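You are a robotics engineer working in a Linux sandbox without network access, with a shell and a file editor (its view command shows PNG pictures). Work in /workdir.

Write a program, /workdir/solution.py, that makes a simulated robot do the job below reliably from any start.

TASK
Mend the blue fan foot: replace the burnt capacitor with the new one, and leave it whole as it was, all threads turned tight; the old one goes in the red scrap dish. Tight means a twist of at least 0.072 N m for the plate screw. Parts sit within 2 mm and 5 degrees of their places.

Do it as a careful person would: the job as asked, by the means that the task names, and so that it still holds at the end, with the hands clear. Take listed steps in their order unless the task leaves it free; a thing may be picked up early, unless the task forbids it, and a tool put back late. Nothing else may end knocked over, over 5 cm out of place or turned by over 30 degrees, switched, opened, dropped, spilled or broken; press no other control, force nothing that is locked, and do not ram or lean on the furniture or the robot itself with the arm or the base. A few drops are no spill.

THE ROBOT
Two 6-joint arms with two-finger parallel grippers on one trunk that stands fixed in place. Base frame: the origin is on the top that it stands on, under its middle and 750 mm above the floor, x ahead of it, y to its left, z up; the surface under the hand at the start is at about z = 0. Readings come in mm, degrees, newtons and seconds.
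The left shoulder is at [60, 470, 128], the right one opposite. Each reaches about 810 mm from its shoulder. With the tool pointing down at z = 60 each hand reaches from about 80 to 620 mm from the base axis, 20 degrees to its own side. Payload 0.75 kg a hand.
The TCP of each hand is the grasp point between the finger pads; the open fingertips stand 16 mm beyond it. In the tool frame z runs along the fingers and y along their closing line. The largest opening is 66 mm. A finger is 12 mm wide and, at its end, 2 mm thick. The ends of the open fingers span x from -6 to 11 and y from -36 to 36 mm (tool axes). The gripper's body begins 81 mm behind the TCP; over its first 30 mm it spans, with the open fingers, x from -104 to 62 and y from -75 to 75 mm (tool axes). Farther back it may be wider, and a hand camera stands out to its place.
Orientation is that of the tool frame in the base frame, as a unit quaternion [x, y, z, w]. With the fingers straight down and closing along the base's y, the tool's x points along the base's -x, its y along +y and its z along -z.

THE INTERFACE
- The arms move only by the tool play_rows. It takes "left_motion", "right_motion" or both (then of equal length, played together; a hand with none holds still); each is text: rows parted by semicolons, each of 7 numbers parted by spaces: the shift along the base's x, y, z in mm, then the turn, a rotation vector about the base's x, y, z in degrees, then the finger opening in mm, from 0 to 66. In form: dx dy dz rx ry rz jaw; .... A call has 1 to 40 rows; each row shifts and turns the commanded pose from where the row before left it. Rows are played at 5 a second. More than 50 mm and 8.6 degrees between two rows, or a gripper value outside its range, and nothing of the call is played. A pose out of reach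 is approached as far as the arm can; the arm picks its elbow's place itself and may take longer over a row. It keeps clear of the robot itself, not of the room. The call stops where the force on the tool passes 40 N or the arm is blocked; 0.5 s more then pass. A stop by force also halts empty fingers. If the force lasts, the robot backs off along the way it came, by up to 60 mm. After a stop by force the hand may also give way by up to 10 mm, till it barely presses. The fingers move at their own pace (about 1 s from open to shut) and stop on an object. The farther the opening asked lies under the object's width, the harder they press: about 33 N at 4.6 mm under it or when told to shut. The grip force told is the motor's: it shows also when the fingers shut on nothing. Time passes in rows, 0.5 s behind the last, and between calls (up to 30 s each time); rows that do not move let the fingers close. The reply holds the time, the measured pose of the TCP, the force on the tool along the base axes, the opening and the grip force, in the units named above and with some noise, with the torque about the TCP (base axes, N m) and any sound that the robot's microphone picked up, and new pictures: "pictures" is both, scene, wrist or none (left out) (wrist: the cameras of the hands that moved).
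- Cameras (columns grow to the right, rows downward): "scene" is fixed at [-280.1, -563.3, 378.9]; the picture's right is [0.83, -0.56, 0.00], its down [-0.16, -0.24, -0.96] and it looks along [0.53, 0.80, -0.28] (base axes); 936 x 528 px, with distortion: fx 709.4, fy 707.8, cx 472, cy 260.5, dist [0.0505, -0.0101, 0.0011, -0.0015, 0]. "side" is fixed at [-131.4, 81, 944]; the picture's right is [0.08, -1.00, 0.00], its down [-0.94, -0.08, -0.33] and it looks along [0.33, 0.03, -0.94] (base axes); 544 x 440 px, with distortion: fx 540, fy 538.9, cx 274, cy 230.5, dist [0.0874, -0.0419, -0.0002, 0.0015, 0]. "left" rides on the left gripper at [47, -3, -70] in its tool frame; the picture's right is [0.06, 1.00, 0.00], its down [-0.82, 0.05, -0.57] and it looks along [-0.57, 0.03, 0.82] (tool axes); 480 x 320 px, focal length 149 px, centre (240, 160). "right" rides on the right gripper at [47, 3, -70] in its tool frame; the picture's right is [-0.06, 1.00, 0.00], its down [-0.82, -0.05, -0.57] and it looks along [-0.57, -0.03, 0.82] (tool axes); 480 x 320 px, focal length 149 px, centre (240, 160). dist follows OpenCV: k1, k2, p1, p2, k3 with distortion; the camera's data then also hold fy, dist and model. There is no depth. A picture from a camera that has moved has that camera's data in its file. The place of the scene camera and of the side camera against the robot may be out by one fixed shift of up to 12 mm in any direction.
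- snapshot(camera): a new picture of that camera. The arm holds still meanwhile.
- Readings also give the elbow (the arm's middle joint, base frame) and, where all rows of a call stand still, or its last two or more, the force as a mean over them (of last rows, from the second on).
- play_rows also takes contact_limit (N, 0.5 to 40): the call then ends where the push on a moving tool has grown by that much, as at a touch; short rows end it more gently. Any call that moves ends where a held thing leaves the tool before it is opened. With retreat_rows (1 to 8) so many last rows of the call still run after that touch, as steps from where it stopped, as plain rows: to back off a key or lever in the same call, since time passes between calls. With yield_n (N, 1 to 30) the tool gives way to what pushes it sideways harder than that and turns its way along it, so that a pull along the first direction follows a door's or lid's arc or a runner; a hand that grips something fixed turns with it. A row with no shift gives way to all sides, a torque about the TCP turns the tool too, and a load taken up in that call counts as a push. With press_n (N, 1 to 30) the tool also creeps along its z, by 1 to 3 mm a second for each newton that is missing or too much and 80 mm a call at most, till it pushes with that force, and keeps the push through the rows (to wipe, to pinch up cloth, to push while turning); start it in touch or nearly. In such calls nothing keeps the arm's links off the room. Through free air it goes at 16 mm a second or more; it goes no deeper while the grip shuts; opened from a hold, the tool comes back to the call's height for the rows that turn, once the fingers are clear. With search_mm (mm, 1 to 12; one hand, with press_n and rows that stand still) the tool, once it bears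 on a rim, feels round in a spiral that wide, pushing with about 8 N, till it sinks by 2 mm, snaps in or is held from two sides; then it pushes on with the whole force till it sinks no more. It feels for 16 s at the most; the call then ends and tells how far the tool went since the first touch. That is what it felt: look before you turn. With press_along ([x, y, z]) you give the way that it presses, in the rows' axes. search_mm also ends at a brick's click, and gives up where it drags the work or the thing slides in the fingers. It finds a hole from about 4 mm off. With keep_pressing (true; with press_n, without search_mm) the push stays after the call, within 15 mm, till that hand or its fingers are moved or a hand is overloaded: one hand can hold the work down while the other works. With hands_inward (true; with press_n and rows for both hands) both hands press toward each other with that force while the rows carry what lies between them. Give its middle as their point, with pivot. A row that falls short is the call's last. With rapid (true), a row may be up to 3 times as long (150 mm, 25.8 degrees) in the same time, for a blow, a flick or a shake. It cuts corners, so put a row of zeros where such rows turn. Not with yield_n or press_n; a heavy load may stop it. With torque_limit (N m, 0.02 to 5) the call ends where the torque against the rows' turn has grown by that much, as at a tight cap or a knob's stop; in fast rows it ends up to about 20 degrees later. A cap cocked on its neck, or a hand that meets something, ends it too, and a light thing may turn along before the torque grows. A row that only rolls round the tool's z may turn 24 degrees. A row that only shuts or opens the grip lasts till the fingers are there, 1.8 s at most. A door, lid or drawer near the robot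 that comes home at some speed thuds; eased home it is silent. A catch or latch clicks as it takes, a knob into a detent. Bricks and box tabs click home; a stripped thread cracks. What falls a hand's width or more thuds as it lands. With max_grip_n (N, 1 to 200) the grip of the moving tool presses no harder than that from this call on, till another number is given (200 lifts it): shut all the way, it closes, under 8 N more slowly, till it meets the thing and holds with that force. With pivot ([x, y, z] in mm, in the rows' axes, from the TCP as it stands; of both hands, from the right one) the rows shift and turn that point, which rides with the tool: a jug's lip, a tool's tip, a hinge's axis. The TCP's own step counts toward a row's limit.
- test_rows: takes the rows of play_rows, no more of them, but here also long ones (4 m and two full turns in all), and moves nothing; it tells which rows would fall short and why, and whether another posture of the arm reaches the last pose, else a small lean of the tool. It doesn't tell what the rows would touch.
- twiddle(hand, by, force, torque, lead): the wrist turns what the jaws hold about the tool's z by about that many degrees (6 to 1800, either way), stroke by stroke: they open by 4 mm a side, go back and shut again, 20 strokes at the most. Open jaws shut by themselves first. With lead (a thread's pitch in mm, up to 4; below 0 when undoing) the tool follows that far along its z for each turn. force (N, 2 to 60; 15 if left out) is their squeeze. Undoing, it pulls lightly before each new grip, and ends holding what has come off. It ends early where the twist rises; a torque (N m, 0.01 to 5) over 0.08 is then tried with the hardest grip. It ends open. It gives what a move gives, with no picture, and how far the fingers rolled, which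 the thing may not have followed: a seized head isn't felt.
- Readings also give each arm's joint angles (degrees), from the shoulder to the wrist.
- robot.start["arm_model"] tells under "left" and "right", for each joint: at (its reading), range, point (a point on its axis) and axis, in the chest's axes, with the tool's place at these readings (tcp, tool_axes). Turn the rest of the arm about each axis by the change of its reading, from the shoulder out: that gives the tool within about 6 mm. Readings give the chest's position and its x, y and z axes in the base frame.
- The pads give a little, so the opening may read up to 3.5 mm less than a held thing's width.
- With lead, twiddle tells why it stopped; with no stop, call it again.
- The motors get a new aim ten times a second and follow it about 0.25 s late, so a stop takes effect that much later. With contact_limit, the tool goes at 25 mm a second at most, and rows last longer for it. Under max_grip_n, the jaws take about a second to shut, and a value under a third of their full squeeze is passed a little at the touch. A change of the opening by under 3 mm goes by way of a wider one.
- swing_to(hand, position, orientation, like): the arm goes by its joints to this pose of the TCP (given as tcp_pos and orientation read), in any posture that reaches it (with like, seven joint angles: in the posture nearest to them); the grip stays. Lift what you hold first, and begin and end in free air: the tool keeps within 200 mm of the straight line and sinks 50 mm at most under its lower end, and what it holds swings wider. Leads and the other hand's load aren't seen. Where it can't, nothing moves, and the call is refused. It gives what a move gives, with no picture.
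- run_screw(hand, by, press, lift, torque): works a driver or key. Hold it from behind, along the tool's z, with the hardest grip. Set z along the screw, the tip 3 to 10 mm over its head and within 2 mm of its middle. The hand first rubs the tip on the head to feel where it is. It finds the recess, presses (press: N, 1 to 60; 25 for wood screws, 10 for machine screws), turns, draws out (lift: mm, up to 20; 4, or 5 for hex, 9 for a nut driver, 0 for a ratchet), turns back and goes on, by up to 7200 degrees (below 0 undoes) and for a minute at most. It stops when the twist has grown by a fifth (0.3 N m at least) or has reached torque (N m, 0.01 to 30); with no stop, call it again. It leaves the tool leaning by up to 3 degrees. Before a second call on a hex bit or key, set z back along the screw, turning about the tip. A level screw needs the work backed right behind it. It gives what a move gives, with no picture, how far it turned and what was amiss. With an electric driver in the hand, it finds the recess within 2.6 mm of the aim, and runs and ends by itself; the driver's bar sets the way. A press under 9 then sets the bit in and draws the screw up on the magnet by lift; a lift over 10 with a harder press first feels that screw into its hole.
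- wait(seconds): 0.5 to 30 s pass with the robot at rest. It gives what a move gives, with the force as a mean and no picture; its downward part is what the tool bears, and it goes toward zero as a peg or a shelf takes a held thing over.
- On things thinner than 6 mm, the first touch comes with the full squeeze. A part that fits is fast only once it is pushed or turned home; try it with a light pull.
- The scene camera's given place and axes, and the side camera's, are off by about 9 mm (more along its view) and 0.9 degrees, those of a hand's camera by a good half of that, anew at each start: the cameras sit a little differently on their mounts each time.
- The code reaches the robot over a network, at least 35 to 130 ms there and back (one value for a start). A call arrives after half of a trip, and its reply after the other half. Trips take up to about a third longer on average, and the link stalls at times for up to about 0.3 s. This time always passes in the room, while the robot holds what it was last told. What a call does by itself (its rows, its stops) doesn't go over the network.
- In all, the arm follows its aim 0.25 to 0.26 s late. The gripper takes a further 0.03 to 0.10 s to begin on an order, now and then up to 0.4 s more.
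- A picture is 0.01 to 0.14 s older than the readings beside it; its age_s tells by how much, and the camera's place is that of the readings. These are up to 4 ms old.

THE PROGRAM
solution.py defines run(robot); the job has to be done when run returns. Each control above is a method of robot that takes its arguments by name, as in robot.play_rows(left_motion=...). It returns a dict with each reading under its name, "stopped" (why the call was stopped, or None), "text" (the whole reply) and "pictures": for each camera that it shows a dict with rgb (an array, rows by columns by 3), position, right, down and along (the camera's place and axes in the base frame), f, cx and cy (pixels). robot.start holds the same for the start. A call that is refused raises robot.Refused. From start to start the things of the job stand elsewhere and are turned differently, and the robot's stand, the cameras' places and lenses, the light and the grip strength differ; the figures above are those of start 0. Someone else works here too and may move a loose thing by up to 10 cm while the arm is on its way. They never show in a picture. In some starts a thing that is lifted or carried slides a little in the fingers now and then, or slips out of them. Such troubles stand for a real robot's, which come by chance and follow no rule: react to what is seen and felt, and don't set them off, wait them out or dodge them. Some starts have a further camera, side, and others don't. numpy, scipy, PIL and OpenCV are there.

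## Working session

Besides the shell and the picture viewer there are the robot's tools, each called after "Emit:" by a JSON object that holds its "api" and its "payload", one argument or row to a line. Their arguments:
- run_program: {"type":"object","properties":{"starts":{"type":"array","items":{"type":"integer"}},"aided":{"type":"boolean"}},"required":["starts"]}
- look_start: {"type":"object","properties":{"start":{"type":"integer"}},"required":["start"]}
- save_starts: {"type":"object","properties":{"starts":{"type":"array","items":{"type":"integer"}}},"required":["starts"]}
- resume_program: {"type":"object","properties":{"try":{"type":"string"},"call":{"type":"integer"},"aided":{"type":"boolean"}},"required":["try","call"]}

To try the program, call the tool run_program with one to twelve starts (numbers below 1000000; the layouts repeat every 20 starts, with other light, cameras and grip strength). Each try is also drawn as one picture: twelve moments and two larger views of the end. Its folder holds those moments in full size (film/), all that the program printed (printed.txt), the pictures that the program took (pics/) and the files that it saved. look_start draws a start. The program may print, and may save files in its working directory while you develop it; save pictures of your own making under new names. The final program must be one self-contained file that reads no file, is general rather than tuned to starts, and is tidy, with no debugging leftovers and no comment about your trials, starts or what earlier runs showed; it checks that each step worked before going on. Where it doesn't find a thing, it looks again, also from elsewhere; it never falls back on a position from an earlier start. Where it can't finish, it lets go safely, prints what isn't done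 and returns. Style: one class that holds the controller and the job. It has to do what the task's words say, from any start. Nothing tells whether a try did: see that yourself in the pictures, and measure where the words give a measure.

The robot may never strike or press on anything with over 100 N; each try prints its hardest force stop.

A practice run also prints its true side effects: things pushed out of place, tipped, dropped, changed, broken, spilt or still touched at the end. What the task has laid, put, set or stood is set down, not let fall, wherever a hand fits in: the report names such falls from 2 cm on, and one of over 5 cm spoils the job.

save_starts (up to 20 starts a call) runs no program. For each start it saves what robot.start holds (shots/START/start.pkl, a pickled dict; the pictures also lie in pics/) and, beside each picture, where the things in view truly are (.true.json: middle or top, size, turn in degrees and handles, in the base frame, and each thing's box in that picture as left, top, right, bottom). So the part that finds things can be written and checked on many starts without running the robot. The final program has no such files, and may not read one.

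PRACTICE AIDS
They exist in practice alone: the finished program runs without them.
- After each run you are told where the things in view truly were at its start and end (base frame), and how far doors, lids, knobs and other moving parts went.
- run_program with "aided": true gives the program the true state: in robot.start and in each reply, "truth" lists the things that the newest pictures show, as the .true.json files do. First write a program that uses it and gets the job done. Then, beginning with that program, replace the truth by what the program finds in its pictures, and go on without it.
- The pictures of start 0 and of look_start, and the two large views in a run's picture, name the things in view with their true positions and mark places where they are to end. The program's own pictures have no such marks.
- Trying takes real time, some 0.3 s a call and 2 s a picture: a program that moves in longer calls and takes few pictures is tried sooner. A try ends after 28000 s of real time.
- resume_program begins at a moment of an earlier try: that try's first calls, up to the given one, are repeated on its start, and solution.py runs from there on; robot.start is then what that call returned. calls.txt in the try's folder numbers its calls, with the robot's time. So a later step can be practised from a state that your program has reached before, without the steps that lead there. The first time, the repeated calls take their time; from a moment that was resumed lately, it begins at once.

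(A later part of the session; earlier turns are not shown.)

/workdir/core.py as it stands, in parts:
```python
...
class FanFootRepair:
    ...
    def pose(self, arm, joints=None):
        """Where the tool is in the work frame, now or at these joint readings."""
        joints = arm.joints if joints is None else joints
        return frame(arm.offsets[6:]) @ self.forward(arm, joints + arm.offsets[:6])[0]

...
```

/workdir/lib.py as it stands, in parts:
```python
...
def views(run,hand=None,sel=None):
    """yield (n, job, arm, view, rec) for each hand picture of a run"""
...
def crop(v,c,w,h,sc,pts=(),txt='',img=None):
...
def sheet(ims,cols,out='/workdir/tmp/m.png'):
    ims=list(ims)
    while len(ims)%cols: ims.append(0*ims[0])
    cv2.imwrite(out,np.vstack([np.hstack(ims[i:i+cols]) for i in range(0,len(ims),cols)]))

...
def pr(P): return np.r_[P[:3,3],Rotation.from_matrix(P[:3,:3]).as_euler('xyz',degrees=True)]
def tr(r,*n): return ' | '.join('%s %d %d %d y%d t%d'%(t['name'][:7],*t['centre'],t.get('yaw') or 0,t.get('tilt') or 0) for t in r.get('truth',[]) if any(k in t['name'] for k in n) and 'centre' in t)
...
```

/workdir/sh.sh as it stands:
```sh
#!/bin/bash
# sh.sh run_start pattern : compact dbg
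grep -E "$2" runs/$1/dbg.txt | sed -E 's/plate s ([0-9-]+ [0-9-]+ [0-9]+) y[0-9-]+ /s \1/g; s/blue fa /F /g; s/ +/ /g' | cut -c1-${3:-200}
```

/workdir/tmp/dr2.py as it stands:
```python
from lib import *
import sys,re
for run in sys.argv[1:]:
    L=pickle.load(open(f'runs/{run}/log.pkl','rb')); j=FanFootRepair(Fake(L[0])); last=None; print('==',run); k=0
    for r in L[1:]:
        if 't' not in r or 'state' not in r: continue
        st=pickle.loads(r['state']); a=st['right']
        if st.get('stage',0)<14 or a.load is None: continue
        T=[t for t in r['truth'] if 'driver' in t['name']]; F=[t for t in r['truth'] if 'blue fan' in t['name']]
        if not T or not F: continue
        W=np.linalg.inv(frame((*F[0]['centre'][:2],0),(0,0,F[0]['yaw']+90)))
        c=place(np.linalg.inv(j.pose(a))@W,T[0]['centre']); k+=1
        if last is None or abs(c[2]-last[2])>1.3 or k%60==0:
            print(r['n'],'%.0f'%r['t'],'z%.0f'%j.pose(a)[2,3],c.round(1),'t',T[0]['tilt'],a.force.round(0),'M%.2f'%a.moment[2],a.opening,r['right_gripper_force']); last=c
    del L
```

Emit:
{"api": "run_program", "payload": {
  "starts": [404,405,406,410,412,413,415,417,418,420,421,422],
  "aided": true
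}}

```text
start 404: the program ran to its end; ended at 1515 s after 791 calls; force stops 0; side effects: none; picture: runs/045_start404/film.png
truly, at the start (base frame, mm): bottom plate middle [185.0, 30.0, 55.0], turned -90.0 degrees; new capacitor middle [141.0, -118.0, 21.0], turned -107.0 degrees; plate screw middle [130.0, 85.0, 47.0], turned -90.0 degrees; plate screw middle [240.0, 85.0, 47.0], turned -90.0 degrees; plate screw middle [130.0, -25.0, 47.0], turned -90.0 degrees; plate screw middle [240.0, -25.0, 47.0], turned -90.0 degrees; red scrap dish top [255.0, 215.0, 12.0], turned -90.0 degrees; blue work shorts middle [390.0, -455.0, 29.0], its own corners (two of the hem, then the upper outer ends) [[356.0, -501.0, 2.0], [452.0, -490.0, 1.0], [458.0, -496.0, 35.0], [391.0, -542.0, 1.0]], the middle of its top edge [479.0, -444.0, 55.0], 24% lying open; red scrap dish middle [255.0, 215.0, 17.0], turned -90.0 degrees; fan foot leaflet middle [440.0, 93.0, 133.0], turned -94.0 degrees; cross screwdriver middle [257.0, -175.0, 112.0], turned 176.0 degrees; blue fan foot middle [185.0, 30.0, 30.0], turned -90.0 degrees; repair tray middle [185.0, 30.0, 42.0], turned -90.0 degrees
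truly, at the end (base frame, mm): bottom plate middle [192.0, 31.0, 55.0], turned -89.0 degrees; new capacitor middle [192.0, 32.0, 32.0], turned -90.0 degrees; plate screw middle [137.0, 87.0, 47.0], turned -143.0 degrees; plate screw middle [247.0, 87.0, 47.0], turned -152.0 degrees; plate screw middle [138.0, -23.0, 47.0], turned -172.0 degrees; plate screw middle [248.0, -23.0, 47.0], turned -173.0 degrees; burnt capacitor middle [261.0, 221.0, 25.0], turned -90.0 degrees; red scrap dish top [261.0, 221.0, 12.0], turned -90.0 degrees; cross screwdriver middle [264.0, -172.0, 112.0], turned -166.0 degrees; red scrap dish middle [261.0, 221.0, 17.0], turned -90.0 degrees; blue work shorts middle [390.0, -455.0, 29.0], its own corners (two of the hem, then the upper outer ends) [[356.0, -501.0, 2.0], [452.0, -490.0, 1.0], [458.0, -496.0, 35.0], [391.0, -542.0, 1.0]], the middle of its top edge [479.0, -444.0, 55.0], 24% lying open; fan foot leaflet middle [440.0, 93.0, 133.0], turned -94.0 degrees; blue fan foot middle [192.0, 32.0, 30.0], turned -90.0 degrees; repair tray middle [192.0, 31.0, 42.0], turned -90.0 degrees
The fan foot is mended.

start 405: the program ran to its end; ended at 1417 s after 693 calls; force stops 0; side effects: none; picture: runs/045_start405/film.png
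truly, at the start (base frame, mm): bottom plate middle [185.0, 30.0, 55.0], turned -90.0 degrees; new capacitor middle [320.0, -15.0, 13.0], turned -86.0 degrees; plate screw middle [130.0, 85.0, 47.0], turned -90.0 degrees; plate screw middle [240.0, 85.0, 47.0], turned -90.0 degrees; plate screw middle [130.0, -25.0, 47.0], turned -90.0 degrees; plate screw middle [240.0, -25.0, 47.0], turned -90.0 degrees; red scrap dish top [255.0, 215.0, 12.0], turned -90.0 degrees; cross screwdriver middle [257.0, -175.0, 112.0], turned 176.0 degrees; blue fan foot middle [185.0, 30.0, 30.0], turned -90.0 degrees; repair tray middle [185.0, 30.0, 42.0], turned -90.0 degrees; fan foot leaflet middle [459.0, 144.0, 133.0], turned -86.0 degrees; red scrap dish middle [255.0, 215.0, 17.0], turned -90.0 degrees
truly, at the end (base frame, mm): bottom plate middle [184.0, 29.0, 55.0], turned -90.0 degrees; new capacitor middle [184.0, 29.0, 32.0], turned -90.0 degrees; plate screw middle [130.0, 84.0, 47.0], turned -174.0 degrees; plate screw middle [240.0, 84.0, 47.0], turned -104.0 degrees; plate screw middle [129.0, -26.0, 47.0], turned 166.0 degrees; plate screw middle [239.0, -26.0, 47.0], turned 177.0 degrees; burnt capacitor middle [247.0, 211.0, 25.0], turned -90.0 degrees; red scrap dish top [254.0, 216.0, 12.0], turned -90.0 degrees; cross screwdriver middle [254.0, -174.0, 112.0], turned -172.0 degrees; red scrap dish middle [254.0, 216.0, 17.0], turned -90.0 degrees; blue work shorts middle [390.0, -455.0, 29.0], its own corners (two of the hem, then the upper outer ends) [[356.0, -501.0, 2.0], [452.0, -490.0, 1.0], [458.0, -496.0, 35.0], [391.0, -542.0, 1.0]], the middle of its top edge [479.0, -444.0, 55.0], 24% lying open; fan foot leaflet middle [459.0, 144.0, 133.0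], turned -86.0 degrees; blue fan foot middle [184.0, 29.0, 30.0], turned -90.0 degrees; repair tray middle [184.0, 29.0, 42.0], turned -90.0 degrees
The fan foot is mended.

start 406: the program ran to its end; ended at 1499 s after 793 calls; force stops 0; side effects: none; picture: runs/045_start406/film.png
truly, at the start (base frame, mm): bottom plate middle [185.0, 30.0, 55.0], turned -90.0 degrees; new capacitor middle [337.0, 8.0, 13.0], turned 95.0 degrees; plate screw middle [130.0, 85.0, 47.0], turned -90.0 degrees; plate screw middle [240.0, 85.0, 47.0], turned -90.0 degrees; plate screw middle [130.0, -25.0, 47.0], turned -90.0 degrees; plate screw middle [240.0, -25.0, 47.0], turned -90.0 degrees; red scrap dish top [218.0, 185.0, 12.0], turned 9.0 degrees; cross screwdriver middle [257.0, -175.0, 112.0], turned 176.0 degrees; blue fan foot middle [185.0, 30.0, 30.0], turned -90.0 degrees; repair tray middle [185.0, 30.0, 42.0], turned -90.0 degrees; fan foot leaflet middle [470.0, 69.0, 133.0], turned -90.0 degrees; red scrap dish middle [218.0, 185.0, 17.0], turned 9.0 degrees
truly, at the end (base frame, mm): bottom plate middle [183.0, 23.0, 54.0], turned -90.0 degrees; new capacitor middle [184.0, 24.0, 32.0], turned 90.0 degrees; plate screw middle [129.0, 79.0, 47.0], turned -25.0 degrees; plate screw middle [239.0, 79.0, 47.0], turned -127.0 degrees; plate screw middle [129.0, -31.0, 47.0], turned 169.0 degrees; plate screw middle [239.0, -31.0, 47.0], turned 173.0 degrees; burnt capacitor middle [215.0, 178.0, 25.0], turned -91.0 degrees; red scrap dish top [216.0, 181.0, 12.0], turned 9.0 degrees; cross screwdriver middle [254.0, -180.0, 112.0], turned -165.0 degrees; red scrap dish middle [216.0, 181.0, 17.0], turned 9.0 degrees; blue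 work shorts middle [390.0, -455.0, 29.0], its own corners (two of the hem, then the upper outer ends) [[356.0, -501.0, 2.0], [452.0, -490.0, 1.0], [458.0, -496.0, 35.0], [391.0, -542.0, 1.0]], the middle of its top edge [479.0, -444.0, 55.0], 24% lying open; blue fan foot middle [184.0, 24.0, 30.0], turned -90.0 degrees; repair tray middle [183.0, 23.0, 42.0], turned -90.0 degrees; fan foot leaflet middle [470.0, 69.0, 133.0], turned -90.0 degrees
The fan foot is mended.

start 410: the program ran to its end; ended at 1477 s after 732 calls; force stops 0; side effects: none; picture: runs/045_start410/film.png
truly, at the start (base frame, mm): bottom plate middle [185.0, 30.0, 55.0], turned -90.0 degrees; new capacitor middle [174.0, -180.0, 21.0], turned 84.0 degrees; plate screw middle [130.0, 85.0, 47.0], turned -90.0 degrees; plate screw middle [240.0, 85.0, 47.0], turned -90.0 degrees; plate screw middle [130.0, -25.0, 47.0], turned -90.0 degrees; plate screw middle [240.0, -25.0, 47.0], turned -90.0 degrees; red scrap dish top [228.0, 177.0, 12.0], turned 156.0 degrees; cross screwdriver middle [257.0, -175.0, 112.0], turned 176.0 degrees; blue fan foot middle [185.0, 30.0, 30.0], turned -90.0 degrees; repair tray middle [185.0, 30.0, 42.0], turned -90.0 degrees; fan foot leaflet middle [447.0, 140.0, 133.0], turned -96.0 degrees; red scrap dish middle [228.0, 177.0, 17.0], turned 156.0 degrees
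truly, at the end (base frame, mm): bottom plate middle [183.0, 29.0, 54.0], turned -90.0 degrees; new capacitor middle [183.0, 30.0, 32.0], turned 90.0 degrees; plate screw middle [128.0, 85.0, 47.0], turned -147.0 degrees; plate screw middle [238.0, 86.0, 47.0], turned -142.0 degrees; plate screw middle [128.0, -25.0, 47.0], turned -11.0 degrees; plate screw middle [238.0, -24.0, 47.0], turned -177.0 degrees; burnt capacitor middle [222.0, 180.0, 25.0], turned -91.0 degrees; red scrap dish top [225.0, 180.0, 12.0], turned 156.0 degrees; cross screwdriver middle [256.0, -173.0, 112.0], turned -165.0 degrees; red scrap dish middle [225.0, 180.0, 17.0], turned 156.0 degrees; blue work shorts middle [391.0, -455.0, 29.0], its own corners (two of the hem, then the upper outer ends) [[356.0, -501.0, 2.0], [453.0, -490.0, 1.0], [458.0, -496.0, 35.0], [391.0, -542.0, 1.0]], the middle of its top edge [479.0, -444.0, 55.0], 24% lying open; fan foot leaflet middle [447.0, 140.0, 133.0], turned -96.0 degrees; blue fan foot middle [183.0, 30.0, 30.0], turned -90.0 degrees; repair tray middle [183.0, 29.0, 42.0], turned -90.0 degrees
The fan foot is mended.

start 412: the program ran to its end; ended at 1455 s after 744 calls; force stops 0; side effects: none; picture: runs/045_start412/film.png
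truly, at the start (base frame, mm): bottom plate middle [185.0, 30.0, 55.0], turned -90.0 degrees; new capacitor middle [184.0, 173.0, 21.0], turned 88.0 degrees; plate screw middle [130.0, 85.0, 47.0], turned -90.0 degrees; plate screw middle [240.0, 85.0, 47.0], turned -90.0 degrees; plate screw middle [130.0, -25.0, 47.0], turned -90.0 degrees; plate screw middle [240.0, -25.0, 47.0], turned -90.0 degrees; red scrap dish top [255.0, 215.0, 12.0], turned -90.0 degrees; cross screwdriver middle [257.0, -175.0, 112.0], turned 176.0 degrees; fan foot leaflet middle [478.0, 93.0, 133.0], turned -98.0 degrees; red scrap dish middle [255.0, 215.0, 17.0], turned -90.0 degrees; repair tray middle [185.0, 30.0, 42.0], turned -90.0 degrees; blue fan foot middle [185.0, 30.0, 30.0], turned -90.0 degrees
truly, at the end (base frame, mm): bottom plate middle [186.0, 34.0, 54.0], turned -91.0 degrees; new capacitor middle [186.0, 35.0, 32.0], turned 89.0 degrees; plate screw middle [132.0, 91.0, 47.0], turned -172.0 degrees; plate screw middle [242.0, 88.0, 47.0], turned -172.0 degrees; plate screw middle [129.0, -19.0, 47.0], turned 169.0 degrees; plate screw middle [239.0, -22.0, 47.0], turned 163.0 degrees; burnt capacitor middle [261.0, 218.0, 25.0], turned -91.0 degrees; red scrap dish top [259.0, 220.0, 12.0], turned -91.0 degrees; cross screwdriver middle [251.0, -172.0, 112.0], turned -164.0 degrees; red scrap dish middle [259.0, 220.0, 17.0], turned -91.0 degrees; blue work shorts middle [390.0, -455.0, 29.0], its own corners (two of the hem, then the upper outer ends) [[356.0, -501.0, 2.0], [452.0, -490.0, 1.0], [458.0, -496.0, 35.0], [391.0, -542.0, 1.0]], the middle of its top edge [479.0, -444.0, 55.0], 24% lying open; blue fan foot middle [186.0, 35.0, 30.0], turned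 -91.0 degrees; repair tray middle [185.0, 34.0, 42.0], turned -91.0 degrees; fan foot leaflet middle [478.0, 93.0, 133.0], turned -98.0 degrees
The fan foot is mended.

start 413: the program ran to its end; ended at 1276 s after 571 calls; force stops 0; side effects: none; picture: runs/045_start413/film.png
truly, at the start (base frame, mm): bottom plate middle [185.0, 80.0, 55.0], turned -90.0 degrees; new capacitor middle [145.0, 205.0, 21.0], turned -57.0 degrees; plate screw middle [130.0, 135.0, 47.0], turned -90.0 degrees; plate screw middle [240.0, 135.0, 47.0], turned -90.0 degrees; plate screw middle [130.0, 25.0, 47.0], turned -90.0 degrees; plate screw middle [240.0, 25.0, 47.0], turned -90.0 degrees; red scrap dish top [255.0, 265.0, 12.0], turned -90.0 degrees; blue work shorts middle [390.0, -405.0, 29.0], its own corners (two of the hem, then the upper outer ends) [[356.0, -451.0, 2.0], [452.0, -440.0, 1.0], [458.0, -446.0, 35.0], [391.0, -492.0, 1.0]], the middle of its top edge [479.0, -394.0, 55.0], 24% lying open; fan foot leaflet middle [463.0, 240.0, 133.0], turned -99.0 degrees; red scrap dish middle [255.0, 265.0, 17.0], turned -90.0 degrees; cross screwdriver middle [257.0, -125.0, 112.0], turned 176.0 degrees; blue fan foot middle [185.0, 80.0, 30.0], turned -90.0 degrees; repair tray middle [185.0, 80.0, 42.0], turned -90.0 degrees
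truly, at the end (base frame, mm): bottom plate middle [183.0, 76.0, 55.0], turned -90.0 degrees; new capacitor middle [183.0, 77.0, 32.0], turned -90.0 degrees; plate screw middle [128.0, 132.0, 47.0], turned -149.0 degrees; plate screw middle [238.0, 132.0, 47.0], turned -137.0 degrees; plate screw middle [127.0, 22.0, 47.0], turned -174.0 degrees; plate screw middle [237.0, 22.0, 47.0], turned -178.0 degrees; burnt capacitor middle [256.0, 265.0, 25.0], turned -91.0 degrees; red scrap dish top [254.0, 266.0, 12.0], turned -90.0 degrees; cross screwdriver middle [189.0, -299.0, 19.0], turned 81.0 degrees; red scrap dish middle [254.0, 266.0, 17.0], turned -90.0 degrees; blue work shorts middle [390.0, -405.0, 29.0], its own corners (two of the hem, then the upper outer ends) [[356.0, -451.0, 2.0], [452.0, -440.0, 1.0], [458.0, -446.0, 35.0], [391.0, -492.0, 1.0]], the middle of its top edge [479.0, -394.0, 55.0], 24% lying open; fan foot leaflet middle [463.0, 240.0, 133.0], turned -99.0 degrees; blue fan foot middle [183.0, 77.0, 30.0], turned -90.0 degrees; repair tray middle [183.0, 76.0, 42.0], turned -90.0 degrees
Trouble with tightening the screws: the load slipped out of the right hand.
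Trouble with tightening the screws: the screwdriver isn't found.
Trouble with tightening the screws: the screwdriver isn't found.
Trouble with tightening the screws: the screwdriver isn't found.
Trouble with tightening the screws: the screwdriver isn't found.
Not done: tightening the screws, putting the screwdriver back

start 415: the program ran to its end; ended at 1453 s after 732 calls; force stops 0; side effects: none; picture: runs/045_start415/film.png
truly, at the start (base frame, mm): bottom plate middle [185.0, 30.0, 55.0], turned -90.0 degrees; new capacitor middle [240.0, -94.0, 21.0], turned -45.0 degrees; plate screw middle [130.0, 85.0, 47.0], turned -90.0 degrees; plate screw middle [240.0, 85.0, 47.0], turned -90.0 degrees; plate screw middle [130.0, -25.0, 47.0], turned -90.0 degrees; plate screw middle [240.0, -25.0, 47.0], turned -90.0 degrees; red scrap dish top [216.0, 181.0, 12.0], turned -53.0 degrees; cross screwdriver middle [257.0, -175.0, 112.0], turned 176.0 degrees; blue fan foot middle [185.0, 30.0, 30.0], turned -90.0 degrees; repair tray middle [185.0, 30.0, 42.0], turned -90.0 degrees; red scrap dish middle [216.0, 181.0, 17.0], turned -53.0 degrees; fan foot leaflet middle [457.0, 202.0, 133.0], turned -91.0 degrees
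truly, at the end (base frame, mm): bottom plate middle [185.0, 33.0, 54.0], turned -90.0 degrees; new capacitor middle [185.0, 33.0, 32.0], turned -90.0 degrees; plate screw middle [130.0, 89.0, 47.0], turned -119.0 degrees; plate screw middle [240.0, 88.0, 47.0], turned -156.0 degrees; plate screw middle [130.0, -21.0, 47.0], turned -177.0 degrees; plate screw middle [240.0, -22.0, 47.0], turned 176.0 degrees; burnt capacitor middle [219.0, 182.0, 25.0], turned -90.0 degrees; red scrap dish top [216.0, 185.0, 12.0], turned -54.0 degrees; cross screwdriver middle [255.0, -171.0, 112.0], turned -170.0 degrees; red scrap dish middle [216.0, 185.0, 17.0], turned -54.0 degrees; blue work shorts middle [391.0, -455.0, 29.0], its own corners (two of the hem, then the upper outer ends) [[356.0, -501.0, 2.0], [453.0, -490.0, 1.0], [458.0, -496.0, 35.0], [391.0, -542.0, 1.0]], the middle of its top edge [479.0, -444.0, 55.0], 24% lying open; fan foot leaflet middle [457.0, 202.0, 133.0], turned -91.0 degrees; blue fan foot middle [185.0, 33.0, 30.0], turned -90.0 degrees; repair tray middle [185.0, 33.0, 42.0], turned -90.0 degrees
The fan foot is mended.

start 417: the program ran to its end; ended at 1396 s after 704 calls; force stops 0; side effects: none; picture: runs/045_start417/film.png
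truly, at the start (base frame, mm): bottom plate middle [185.0, 30.0, 55.0], turned -90.0 degrees; new capacitor middle [150.0, -100.0, 21.0], turned -143.0 degrees; plate screw middle [130.0, 85.0, 47.0], turned -90.0 degrees; plate screw middle [240.0, 85.0, 47.0], turned -90.0 degrees; plate screw middle [130.0, -25.0, 47.0], turned -90.0 degrees; plate screw middle [240.0, -25.0, 47.0], turned -90.0 degrees; red scrap dish top [255.0, 215.0, 12.0], turned -90.0 degrees; cross screwdriver middle [257.0, -175.0, 112.0], turned 176.0 degrees; fan foot leaflet middle [450.0, 13.0, 133.0], turned -87.0 degrees; blue fan foot middle [185.0, 30.0, 30.0], turned -90.0 degrees; repair tray middle [185.0, 30.0, 42.0], turned -90.0 degrees; red scrap dish middle [255.0, 215.0, 17.0], turned -90.0 degrees
truly, at the end (base frame, mm): bottom plate middle [185.0, 31.0, 54.0], turned -90.0 degrees; new capacitor middle [184.0, 32.0, 32.0], turned -90.0 degrees; plate screw middle [129.0, 87.0, 47.0], turned 178.0 degrees; plate screw middle [239.0, 87.0, 47.0], turned -151.0 degrees; plate screw middle [129.0, -23.0, 47.0], turned 164.0 degrees; plate screw middle [239.0, -23.0, 47.0], turned 173.0 degrees; burnt capacitor middle [251.0, 215.0, 25.0], turned -91.0 degrees; red scrap dish top [255.0, 218.0, 12.0], turned -90.0 degrees; cross screwdriver middle [254.0, -173.0, 112.0], turned -164.0 degrees; red scrap dish middle [255.0, 218.0, 17.0], turned -90.0 degrees; blue work shorts middle [390.0, -455.0, 29.0], its own corners (two of the hem, then the upper outer ends) [[356.0, -501.0, 2.0], [452.0, -490.0, 1.0], [458.0, -496.0, 35.0], [391.0, -542.0, 1.0]], the middle of its top edge [479.0, -444.0, 55.0], 24% lying open; blue fan foot middle [184.0, 32.0, 30.0], turned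 -90.0 degrees; repair tray middle [183.0, 31.0, 42.0], turned -90.0 degrees
The fan foot is mended.

start 418: the program ran to its end; ended at 1494 s after 766 calls; force stops 0; side effects: none; picture: runs/045_start418/film.png
truly, at the start (base frame, mm): bottom plate middle [185.0, -20.0, 55.0], turned -90.0 degrees; new capacitor middle [138.0, -132.0, 21.0], turned -142.0 degrees; plate screw middle [130.0, 35.0, 47.0], turned -90.0 degrees; plate screw middle [240.0, 35.0, 47.0], turned -90.0 degrees; plate screw middle [130.0, -75.0, 47.0], turned -90.0 degrees; plate screw middle [240.0, -75.0, 47.0], turned -90.0 degrees; red scrap dish top [143.0, 126.0, 12.0], turned -99.0 degrees; cross screwdriver middle [255.0, -225.0, 112.0], turned 173.0 degrees; fan foot leaflet middle [470.0, -45.0, 133.0], turned -101.0 degrees; repair tray middle [185.0, -20.0, 42.0], turned -90.0 degrees; blue fan foot middle [185.0, -20.0, 30.0], turned -90.0 degrees; red scrap dish middle [143.0, 126.0, 17.0], turned -99.0 degrees; blue work shorts middle [391.0, -505.0, 29.0], its own corners (two of the hem, then the upper outer ends) [[356.0, -551.0, 2.0], [453.0, -540.0, 1.0], [458.0, -546.0, 35.0], [391.0, -592.0, 1.0]], the middle of its top edge [479.0, -494.0, 55.0], 24% lying open
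truly, at the end (base frame, mm): bottom plate middle [179.0, -26.0, 54.0], turned -87.0 degrees; new capacitor middle [179.0, -27.0, 32.0], turned -86.0 degrees; plate screw middle [121.0, 25.0, 47.0], turned -87.0 degrees; plate screw middle [230.0, 32.0, 47.0], turned -146.0 degrees; plate screw middle [128.0, -85.0, 47.0], turned -171.0 degrees; plate screw middle [237.0, -78.0, 47.0], turned 166.0 degrees; burnt capacitor middle [128.0, 118.0, 25.0], turned -85.0 degrees; red scrap dish top [127.0, 117.0, 12.0], turned -95.0 degrees; cross screwdriver middle [264.0, -227.0, 112.0], turned -146.0 degrees; red scrap dish middle [127.0, 117.0, 17.0], turned -95.0 degrees; blue work shorts middle [391.0, -505.0, 29.0], its own corners (two of the hem, then the upper outer ends) [[356.0, -551.0, 2.0], [453.0, -540.0, 1.0], [458.0, -546.0, 35.0], [391.0, -592.0, 1.0]], the middle of its top edge [479.0, -494.0, 55.0], 24% lying open; repair tray middle [180.0, -27.0, 42.0], turned -86.0 degrees; blue fan foot middle [179.0, -27.0, 30.0], turned -86.0 degrees; fan foot leaflet middle [470.0, -45.0, 133.0], turned -101.0 degrees
The fan foot is mended.

start 420: the program ran to its end; ended at 1470 s after 778 calls; force stops 0; side effects: none; picture: runs/045_start420/film.png
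truly, at the start (base frame, mm): bottom plate middle [185.0, 30.0, 55.0], turned -90.0 degrees; new capacitor middle [141.0, -163.0, 21.0], turned 171.0 degrees; plate screw middle [130.0, 85.0, 47.0], turned -90.0 degrees; plate screw middle [240.0, 85.0, 47.0], turned -90.0 degrees; plate screw middle [130.0, -25.0, 47.0], turned -90.0 degrees; plate screw middle [240.0, -25.0, 47.0], turned -90.0 degrees; red scrap dish top [255.0, 215.0, 12.0], turned -90.0 degrees; cross screwdriver middle [255.0, -175.0, 112.0], turned 173.0 degrees; red scrap dish middle [255.0, 215.0, 17.0], turned -90.0 degrees; fan foot leaflet middle [462.0, 78.0, 133.0], turned -86.0 degrees; blue fan foot middle [185.0, 30.0, 30.0], turned -90.0 degrees; repair tray middle [185.0, 30.0, 42.0], turned -90.0 degrees
truly, at the end (base frame, mm): bottom plate middle [186.0, 33.0, 54.0], turned -91.0 degrees; new capacitor middle [186.0, 34.0, 32.0], turned 89.0 degrees; plate screw middle [132.0, 90.0, 47.0], turned -138.0 degrees; plate screw middle [242.0, 89.0, 47.0], turned 158.0 degrees; plate screw middle [131.0, -20.0, 47.0], turned -177.0 degrees; plate screw middle [241.0, -21.0, 47.0], turned 162.0 degrees; burnt capacitor middle [254.0, 217.0, 25.0], turned -91.0 degrees; red scrap dish top [257.0, 219.0, 12.0], turned -91.0 degrees; cross screwdriver middle [254.0, -171.0, 112.0], turned -166.0 degrees; red scrap dish middle [257.0, 219.0, 17.0], turned -91.0 degrees; blue work shorts middle [391.0, -455.0, 29.0], its own corners (two of the hem, then the upper outer ends) [[356.0, -501.0, 2.0], [453.0, -490.0, 1.0], [458.0, -496.0, 35.0], [391.0, -542.0, 1.0]], the middle of its top edge [479.0, -444.0, 55.0], 24% lying open; blue fan foot middle [186.0, 34.0, 30.0], turned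 -91.0 degrees; repair tray middle [186.0, 33.0, 42.0], turned -91.0 degrees; fan foot leaflet middle [462.0, 78.0, 133.0], turned -86.0 degrees
The fan foot is mended.

start 421: the program ran to its end; ended at 1632 s after 854 calls; force stops 0; side effects: none; picture: runs/045_start421/film.png
truly, at the start (base frame, mm): bottom plate middle [185.0, 30.0, 55.0], turned -90.0 degrees; new capacitor middle [323.0, -64.0, 13.0], turned 53.0 degrees; plate screw middle [130.0, 85.0, 47.0], turned -90.0 degrees; plate screw middle [240.0, 85.0, 47.0], turned -90.0 degrees; plate screw middle [130.0, -25.0, 47.0], turned -90.0 degrees; plate screw middle [240.0, -25.0, 47.0], turned -90.0 degrees; red scrap dish top [240.0, 176.0, 12.0], turned 151.0 degrees; cross screwdriver middle [255.0, -175.0, 112.0], turned 173.0 degrees; blue fan foot middle [185.0, 30.0, 30.0], turned -90.0 degrees; repair tray middle [185.0, 30.0, 42.0], turned -90.0 degrees; fan foot leaflet middle [472.0, 103.0, 133.0], turned -89.0 degrees; red scrap dish middle [240.0, 176.0, 17.0], turned 151.0 degrees
truly, at the end (base frame, mm): bottom plate middle [184.0, 26.0, 54.0], turned -90.0 degrees; new capacitor middle [184.0, 27.0, 32.0], turned 90.0 degrees; plate screw middle [130.0, 82.0, 47.0], turned -149.0 degrees; plate screw middle [240.0, 82.0, 47.0], turned 168.0 degrees; plate screw middle [129.0, -28.0, 47.0], turned 166.0 degrees; plate screw middle [239.0, -28.0, 47.0], turned -169.0 degrees; burnt capacitor middle [239.0, 172.0, 25.0], turned -91.0 degrees; red scrap dish top [240.0, 175.0, 12.0], turned 150.0 degrees; cross screwdriver middle [254.0, -176.0, 112.0], turned 162.0 degrees; red scrap dish middle [240.0, 175.0, 17.0], turned 150.0 degrees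; blue work shorts middle [390.0, -455.0, 29.0], its own corners (two of the hem, then the upper outer ends) [[356.0, -501.0, 2.0], [452.0, -490.0, 1.0], [458.0, -496.0, 35.0], [391.0, -542.0, 1.0]], the middle of its top edge [479.0, -444.0, 55.0], 24% lying open; blue fan foot middle [184.0, 27.0, 30.0], turned -90.0 degrees; fan foot leaflet middle [472.0, 103.0, 133.0], turned -89.0 degrees; repair tray middle [184.0, 26.0, 42.0], turned -90.0 degrees
Trouble with tightening the screws: the load slipped out of the right hand.
The fan foot is mended.

start 422: the program ran to its end; ended at 1480 s after 690 calls; force stops 0; side effects: none; picture: runs/045_start422/film.png
truly, at the start (base frame, mm): bottom plate middle [185.0, 30.0, 55.0], turned -90.0 degrees; new capacitor middle [229.0, -117.0, 21.0], turned 30.0 degrees; plate screw middle [130.0, 85.0, 47.0], turned -90.0 degrees; plate screw middle [240.0, 85.0, 47.0], turned -90.0 degrees; plate screw middle [130.0, -25.0, 47.0], turned -90.0 degrees; plate screw middle [240.0, -25.0, 47.0], turned -90.0 degrees; red scrap dish top [126.0, 179.0, 12.0], turned -60.0 degrees; cross screwdriver middle [257.0, -175.0, 112.0], turned 176.0 degrees; repair tray middle [185.0, 30.0, 42.0], turned -90.0 degrees; blue fan foot middle [185.0, 30.0, 30.0], turned -90.0 degrees; fan foot leaflet middle [466.0, 172.0, 133.0], turned -96.0 degrees; red scrap dish middle [126.0, 179.0, 17.0], turned -60.0 degrees
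truly, at the end (base frame, mm): bottom plate middle [182.0, 31.0, 54.0], turned -88.0 degrees; new capacitor middle [182.0, 32.0, 32.0], turned 92.0 degrees; plate screw middle [126.0, 85.0, 47.0], turned -151.0 degrees; plate screw middle [236.0, 88.0, 47.0], turned -156.0 degrees; plate screw middle [129.0, -25.0, 47.0], turned -156.0 degrees; plate screw middle [239.0, -22.0, 47.0], turned -161.0 degrees; burnt capacitor middle [119.0, 175.0, 25.0], turned -87.0 degrees; red scrap dish top [121.0, 181.0, 12.0], turned -59.0 degrees; cross screwdriver middle [259.0, -171.0, 112.0], turned -159.0 degrees; red scrap dish middle [121.0, 181.0, 17.0], turned -59.0 degrees; blue work shorts middle [391.0, -455.0, 29.0], its own corners (two of the hem, then the upper outer ends) [[356.0, -501.0, 2.0], [453.0, -490.0, 1.0], [458.0, -496.0, 35.0], [391.0, -542.0, 1.0]], the middle of its top edge [479.0, -444.0, 55.0], 24% lying open; fan foot leaflet middle [466.0, 172.0, 133.0], turned -96.0 degrees; blue fan foot middle [182.0, 32.0, 30.0], turned -89.0 degrees; repair tray middle [183.0, 31.0, 42.0], turned -89.0 degrees
The fan foot is mended.
```

```bash
cd /workdir; ./sh.sh 045_start413 "tighten|FAIL|DONE 1[3-9]|DONE 2|^\[|  !| tip | in " 170 | tail -30; echo; ./sh.sh 045_start421 "tighten|FAIL|^\[|  !| tip | in " 170 | tail -30; ./py tmp/wr2.py 045
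```

```text
#100 DONE 2 spin_screw 209.0 bottom 184 -42 55 y-89 t0 | new cap 144 88 21 y-58 t0 | s 128 12 47t0 | s 238 13 47t0 | s 129 -98 52t0 | s 239 -97 47t0 | F 184 -42 30 y-89 t
 ! 233 play_rows ['heard: pop']
 ! 295 play_rows ['heard: snap']
#445 DONE 13 spin_screw 1117.4 bottom 184 -47 55 y-89 t0 | new cap 183 -46 32 y-88 t0 | s 127 8 47t0 | s 237 10 47t0 | s 129 -102 47t0 | s 239 -100 47t0 | burnt c 253 148
#458 tip [ -1.70 -1.14 138.34] 27.3
#491 tighten [ 55.00 -55.00] [-0.14 0.75 51.37] [-1.68 -2.96 49.85] True 70
#495 DONE 14 tighten 1178.1 bottom 184 -48 55 y-89 t0 | new cap 183 -47 32 y-89 t0 | s 127 7 47t0 | s 237 9 47t0 | s 129 -103 47t0 | s 239 -101 47t0 | burnt c 253 148 25 
 ! 496 play_rows ['stopped in row 10 (right hand): the held thing left the tool; the commanded pose is now the measured one']
#496 FAIL 15 play:423 < <genexpr>:453 < follow:453 < move:464 < move:1441 < measure_tip:1244 < tighten:1294 RuntimeError: the load slipped out of the right hand
#507 FAIL 15 find_driver:1228 < take_driver:1231 < tighten:1292 RuntimeError: the screwdriver isn't found
#518 FAIL 15 find_driver:1228 < take_driver:1231 < tighten:1292 RuntimeError: the screwdriver isn't found
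#529 FAIL 15 find_driver:1228 < take_driver:1231 < tighten:1292 RuntimeError: the screwdriver isn't found
#540 FAIL 15 find_driver:1228 < take_driver:1231 < tighten:1292 RuntimeError: the screwdriver isn't found
#541 DONE 19 empty_hand 1222.9 bottom 184 -48 55 y-89 t0 | new cap 183 -47 32 y-89 t0 | s 127 7 47t0 | s 237 9 47t0 | s 129 -103 47t0 | s 239 -101 47t0 | burnt c 253 148 
#541 DONE 20 empty_hand 1222.9 bottom 184 -48 55 y-89 t0 | new cap 183 -47 32 y-89 t0 | s 127 7 47t0 | s 237 9 47t0 | s 129 -103 47t0 | s 239 -101 47t0 | burnt c 253 148 
#569 DONE 21 return_tray 1269.3 bottom 183 76 55 y-90 t0 | new cap 183 77 32 y-90 t0 | s 128 132 47t0 | s 238 132 47t0 | s 127 22 47t0 | s 237 22 47t0 | burnt c 256 265 2
#570 DONE 22 park 1274.0 bottom 183 76 55 y-90 t0 | new cap 183 77 32 y-90 t0 | s 128 132 47t0 | s 238 132 47t0 | s 127 22 47t0 | s 237 22 47t0 | burnt c 256 265 25 y-91 
#571 DONE 23 park 1275.8 bottom 183 76 55 y-90 t0 | new cap 183 77 32 y-90 t0 | s 128 132 47t0 | s 238 132 47t0 | s 127 22 47t0 | s 237 22 47t0 | burnt c 256 265 25 y-91 

 ! 226 play_rows ['heard: pop']
 ! 291 play_rows ['heard: snap']
 ! 457 play_rows ['stopped in row 18 (right hand): the held thing left the tool; the commanded pose is now the measured one']
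#457 FAIL 14 play:423 < <genexpr>:453 < follow:453 < move:464 < move:1441 < take_driver:1239 < tighten:1292 RuntimeError: the load slipped out of the right hand
#475 tip [ 3.12 0.93 138.27] 23.8
#508 tighten [ 55.00 -55.00] [-1.35 0.66 51.73] [-1.19 -0.15 50.73] True 29
#512 DONE 14 tighten 1234.2 bottom 185 -47 55 y-88 t0 | new cap 185 -46 32 y92 t0 | s 129 7 47t0 | s 239 10 47t0 | s 132 -103 47t0 | s 242 -100 47t0 | burnt c 237 104 25 
#514 tip [ 2.37 1.14 138.00] 23.8
#555 tighten [-55.00 55.00] [-0.99 0.26 52.06] [-0.34 1.26 51.09] True 99
#559 DONE 15 tighten 1283.9 bottom 185 -47 55 y-88 t0 | new cap 186 -46 32 y92 t0 | s 129 7 47t0 | s 239 10 47t0 | s 132 -103 47t0 | s 242 -100 47t0 | burnt c 237 104 25 
#561 tip [ 1.62 1.21 138.09] 23.8
#610 tighten [55.00 55.00] [ 0.79 0.85 53.53] [-1.80 0.01 50.59] False 180
#616 tip [ 0.27 0.98 137.67] 23.0
#666 tighten [55.00 55.00] [-1.56 0.59 48.64] [-0.50 -1.04 47.56] True 54
#670 DONE 16 tighten 1401.2 bottom 186 -48 54 y-89 t0 | new cap 186 -47 32 y91 t0 | s 130 7 47t0 | s 240 9 47t0 | s 132 -103 47t0 | s 242 -101 47t0 | burnt c 237 104 25 y
#672 tip [ 0.26 1.49 134.23] 23.0
#720 tighten [-55.00 -55.00] [-0.60 -1.25 54.57] [ 2.50 -2.77 54.79] False 179
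#726 tip [ -0.87 1.17 138.03] 23.0
#765 tighten [-55.00 -55.00] [-1.84 0.66 46.13] [-1.67 0.66 45.06] True 54
#769 DONE 17 tighten 1510.2 bottom 186 -48 54 y-89 t0 | new cap 186 -47 32 y91 t0 | s 130 7 47t0 | s 240 9 47t0 | s 132 -103 47t0 | s 242 -101 47t0 | burnt c 237 104 25 y
#771 tip [ -2.27 0.78 132.09] 22.2
[ 73.71 -204.50 83.00] 0.5652225017547607 [ -2.27 0.78 132.09]
#813 in [ 74.53 -202.93 14.63] [5.90 9.00 8.00] cross s 259 -249 117 y118 t87
 ! 823 play_rows ["right hand out of reach, approached as far as the arm can: row 1 (row 1: the arm can't take that pose from this posture; short by 0.0 mm and 3.0 degree
045_start404 T r154 s135 0.04/0.22 | F r179 s108 0.03/0.07 | T r35 s35 0.03/0.19 | T r45 s20 0.04/0.19 | T r64 s13 0.04/0.24
045_start405 T r69 s1 0.06/0.20 | T r59 s2 0.05/0.21 | T r170 s150 0.04/0.20 | T r80 s3 0.06/0.21
045_start406 T r79 s15 0.02/0.22 | F r179 s100 0.02/0.18 | T r9 s9 0.18/0.21 | T r110 s32 0.02/0.22 | T r85 s7 0.03/0.21
045_start410 T r70 s10 0.04/0.23 | T r40 s7 0.05/0.23 | T r35 s5 0.04/0.20 | T r175 s16 0.05/0.23
045_start412 T r89 s13 0.03/0.19 | T r64 s45 0.04/0.20 | T r154 s26 0.04/0.26 | T r84 s17 0.04/0.20
045_start413 T r70 s3 0.04/0.20
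045_start415 T r74 s4 0.00/0.21 | T r9 s4 0.18/0.24 | F r179 s1 0.03/0.06 | T r45 s10 0.03/0.22 | T r65 s4 0.01/0.21
045_start417 T r80 s11 0.06/0.21 | T r76 s10 0.04/0.21 | T r45 s10 0.05/0.20 | T r91 s8 0.03/0.19
045_start418 T r94 s6 0.21/0.23 | T r170 s118 0.04/0.21 | T r140 s104 0.04/0.19 | T r74 s2 0.04/0.24
045_start420 T r90 s18 0.03/0.22 | F r180 s-3 0.03/0.05 | T r30 s19 0.08/0.21 | T r95 s36 0.04/0.27 | T r70 s22 0.04/0.23
045_start421 T r29 s16 0.06/0.23 | T r99 s11 0.16/0.20 | F r180 s9 0.06/0.04 | T r54 s52 0.10/0.20 | F r179 s0 0.08/0.08 | T r54 s17 0.05/0.22
045_start422 T r55 s18 0.04/0.24 | T r44 s5 0.04/0.23 | T r50 s7 0.04/0.21 | T r50 s1 0.06/0.19
```

```bash
cd /workdir; ./py tmp/dr2.py 045_start413 045_start421 | tail -30; for s in 404 405 406 410 412 415 417 418 420 422; do echo $s; ./sh.sh 045_start$s " tip | in \[" 100 | tr '\n' ' '; echo; done
```

```text
== 045_start413
455 1136 z148 [ 6.20  7.20 36.20] t 88 [0.00 0.00 6.00] M0.02 27.3 33.1
== 045_start421
456 1165 z148 [ 2.30  4.20 35.80] t 88 [ 1.00 -0.00  5.00] M0.00 27.7 26.0
534 1261 z190 [ 1.10  4.10 36.30] t 87 [1.00 2.00 8.00] M0.01 23.8 25.8
569 1299 z192 [ 1.80  3.80 34.90] t 86 [3.00 6.00 0.00] M0.07 23.8 25.9
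596 1324 z190 [-1.50  3.90 35.80] t 87 [2.00 6.00 7.00] M0.04 23.8 25.9
613 1340 z221 [ 0.60  4.60 32.20] t 87 [-2.00 -5.00 -4.00] M-0.03 23.0 26.2
658 1389 z186 [-0.40  4.90 31.60] t 86 [0.00 1.00 5.00] M0.16 23.0 26.1
681 1417 z191 [ 1.70  4.00 33.00] t 87 [0.00 2.00 0.00] M-0.02 23.0 25.7
720 1452 z189 [ 0.60  3.70 33.00] t 86 [1.00 0.00 4.00] M0.08 23.0 25.6
727 1467 z212 [ 0.70  3.80 29.60] t 87 [ 0.00  0.00 -2.00] M-0.05 22.2 26.1
783 1528 z212 [-0.20  4.10 29.80] t 87 [1.00 1.00 0.00] M-0.01 22.2 26.0
404
#481 tip [ 1.89 0.61 136.86] 27.4 #544 tip [ 1.28 0.30 137.00] 27.4 #599 tip [ -0.14 0.34 137.72] 27.4 #634 tip [ -0.52 0.46 137.33] 27.4 #669 tip [ -0.27 0.61 136.27] 27.4 #712 tip [ -0.28 0.74 137.26] 27.4 #751 in [ 72.33 -206.42 14.18] [-0.50 1.40 1.10] cross s 268 -253 117 y161 t87 
405
#446 tip [ -1.14 -2.05 137.52] 27.3 #485 tip [ -2.03 -1.44 137.45] 27.2 #518 tip [ -3.18 -0.71 136.96] 27.1 #576 tip [ -4.47 -0.11 137.08] 26.9 #618 tip [ -4.75 0.40 137.18] 26.9 #659 in [ 75.56 -204.73 13.60] [ 2.50 -1.30 1.50] cross s 260 -250 115 y180 t87 
406
#474 tip [ -1.68 -0.81 138.36] 27.8 #521 tip [ -2.17 -0.46 138.58] 27.8 #584 tip [ -1.88 0.69 138.22] 27.8 #615 tip [ -3.63 0.46 138.34] 27.8 #661 tip [ -5.26 -0.13 138.14] 27.8 #704 tip [ -5.61 -0.03 137.84] 27.8 #747 in [ 74.14 -204.23 13.54] [ 4.70 -2.50 4.50] cross s 259 -258 115 y173 t88 
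410
#463 tip [ -1.69 -2.16 137.52] 27.6 #513 tip [ -2.47 -1.83 137.89] 27.6 #547 tip [ -5.02 -1.49 138.54] 27.6 #580 tip [ -5.92 -0.89 137.59] 27.6 #656 tip [ -5.74 0.18 138.00] 27.6 #695 in [ 74.16 -205.30 14.57] [ 0.60 -0.90 1.40] cross s 259 -246 118 y172 t87 
412
#462 tip [ 1.89 0.59 137.63] 27.5 #512 tip [ 2.12 0.60 137.16] 27.5 #554 tip [ 0.84 0.55 137.33] 27.5 #612 tip [ -0.22 0.50 137.01] 27.5 #659 tip [ 0.32 -0.48 137.22] 27.5 #702 in [ 81.01 -201.87 14.35] [4.60 0.70 6.00] cross s 258 -247 117 y158 t88 
415
#456 tip [ 0.45 -1.77 136.84] 27.7 #494 tip [ -1.37 -1.64 138.70] 27.7 #518 tip [ -1.43 -0.88 138.90] 27.7 #575 tip [ -3.05 -0.21 139.24] 27.7 #616 tip [ -4.25 0.24 136.66] 27.4 #653 tip [ -4.27 0.37 137.41] 27.4 #694 in [ 75.09 -204.78 13.91] [0.70 0.80 0.50] cross s 258 -247 116 y162 t87 
417
#459 tip [ -4.62 0.29 137.56] 28.1 #502 tip [ -6.17 0.21 139.44] 28.1 #544 tip [ -7.08 0.29 139.63] 28.1 #581 tip [ -7.45 0.40 138.95] 28.1 #626 tip [ -7.87 0.64 139.54] 28.1 #669 in [ 77.57 -203.26 14.18] [0.10 0.00 0.40] cross s 257 -246 117 y174 t87 
418
#476 tip [ 1.81 0.37 138.19] 27.2 #522 tip [ 0.27 -0.51 137.54] 27.2 #586 tip [ -1.09 -0.47 136.72] 27.2 #643 tip [ -1.64 0.53 136.35] 27.2 #683 tip [ -1.52 0.28 137.38] 27.2 #724 in [ 77.29 -203.65 14.36] [2.70 6.00 3.70] cross s 268 -249 117 y161 t88 
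420
#462 tip [ -0.75 -1.28 137.86] 27.8 #512 tip [ -3.54 -0.82 137.74] 27.5 #565 tip [ -3.71 -0.07 137.90] 27.5 #602 tip [ -5.74 -0.19 136.96] 27.5 #652 tip [ -6.76 0.39 136.95] 27.5 #701 tip [ -8.24 0.43 136.99] 27.5 #742 in [ 77.90 -203.95 13.76] [-0.10 0.50 0.90] cross s 259 -242 116 y170 t87 
422
#461 tip [ -1.94 -1.55 137.44] 27.6 #501 tip [ -3.60 -1.15 137.86] 27.6 #534 tip [ -4.23 -1.06 137.59] 27.4 #572 tip [ -3.99 -0.52 136.87] 27.4 #608 tip [ -4.39 -0.55 137.87] 27.4 #649 in [ 71.76 -206.06 14.27] [3.40 3.40 0.50] cross s 260 -250 117 y162 t87 
```

```bash
cd /workdir; cp -r src src_045; cat > tmp/v.py <<'EOF'
from lib import *
ims=[]
for n,j,a,v,r in views('045_start413','right',range(445,509)):
    print(n,pr(j.pose(a)),tr(r,'driver','blue fan')); ims.append(crop(v,(240,160),480,320,1,txt=n))
print([t for t in r['truth'] if 'driver' in t['name']]); print(a.limits, a.points, a.axes, a.rest, a.tool, a.offsets, np.sqrt(np.diag(a.doubt)))
sheet(ims[:8],3)
EOF
./py tmp/v.py; grep -l "right hand" runs/0[34]*/printed.txt | xargs grep -H "tightening.*slipped\|screwdriver back: the load" 
```

```text
447 [  -0.66 -172.01  271.24  179.98    0.08  -89.78] cross s 255 -251 112 y157 t88 | blue fa 183 -46 30 y-89 t0
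449 [  75.44 -206.85  253.01 -179.83   -0.21 -129.65] cross s 255 -251 112 y157 t88 | blue fa 183 -46 30 y-89 t0
458 [  15.15 -199.50  240.86 -179.94    0.69 -130.10] cross s 193 -243 205 y168 t88 | blue fa 183 -46 30 y-89 t0
460 [ 54.71 -58.56 211.82 179.65  -0.34 -66.83] cross s 236 -106 176 y-114 t86 | blue fa 183 -46 30 y-89 t0
503 [   0.75 -171.10  271.13 -180.00    0.28  -89.98] cross s 195 -315 19 y76 t22 | blue fa 183 -47 30 y-89 t0
505 [  40.60 -220.36  272.41 -179.71    0.29  -90.13] cross s 195 -315 19 y76 t22 | blue fa 183 -47 30 y-89 t0
507 [ -39.95 -139.61  268.62  179.89   -0.31  -89.84] blue fa 183 -47 30 y-89 t0 | cross s 195 -315 19 y76 t22
[{'name': 'cross screwdriver', 'centre': [195.0, -315.0, 19.0], 'size': [204.0, 34.0, 31.0], 'yaw': 76.0, 'tilt': 22, 'foot_top_z': [-8.0, 47.0], 'handles': [[181.0, -370.0, 15.0]]}]
[[-175.00  175.00]
 [-104.00   70.00]
 [   2.00  178.00]
 [-175.00  175.00]
 [-105.00  126.00]
 [-175.00  175.00]] [[  59.90 -469.90   80.10]
 [  59.90 -469.90  128.10]
 [  99.90 -469.80  431.40]
 [ 299.00 -469.50  411.90]
 [ 398.50 -469.40  402.10]
 [ 396.50 -469.50  297.40]] [[ 0.00  0.00  1.00]
 [-0.00  1.00  0.00]
 [-0.00  1.00  0.00]
 [ 1.00  0.00 -0.10]
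 [-0.00  1.00 -0.00]
 [-0.02 -0.00 -1.00]] [ 0.09 -3.71 99.30 -0.04 85.51  0.26] [[  -1.00    0.00   -0.02  394.70]
 [   0.00    1.00   -0.00 -469.50]
 [   0.02   -0.00   -1.00  202.40]
 [   0.00    0.00    0.00    1.00]] [   0.09   -0.05    0.28   -0.79    1.63   -1.98 -176.56   45.35    0.70] [0.59 0.26 0.33 0.10 0.27 0.58 4.10 1.87 1.62]
runs/040_start367/printed.txt:Trouble with tightening the screws: the load slipped out of the right hand.
runs/045_start413/printed.txt:Trouble with tightening the screws: the load slipped out of the right hand.
runs/045_start421/printed.txt:Trouble with tightening the screws: the load slipped out of the right hand.
```

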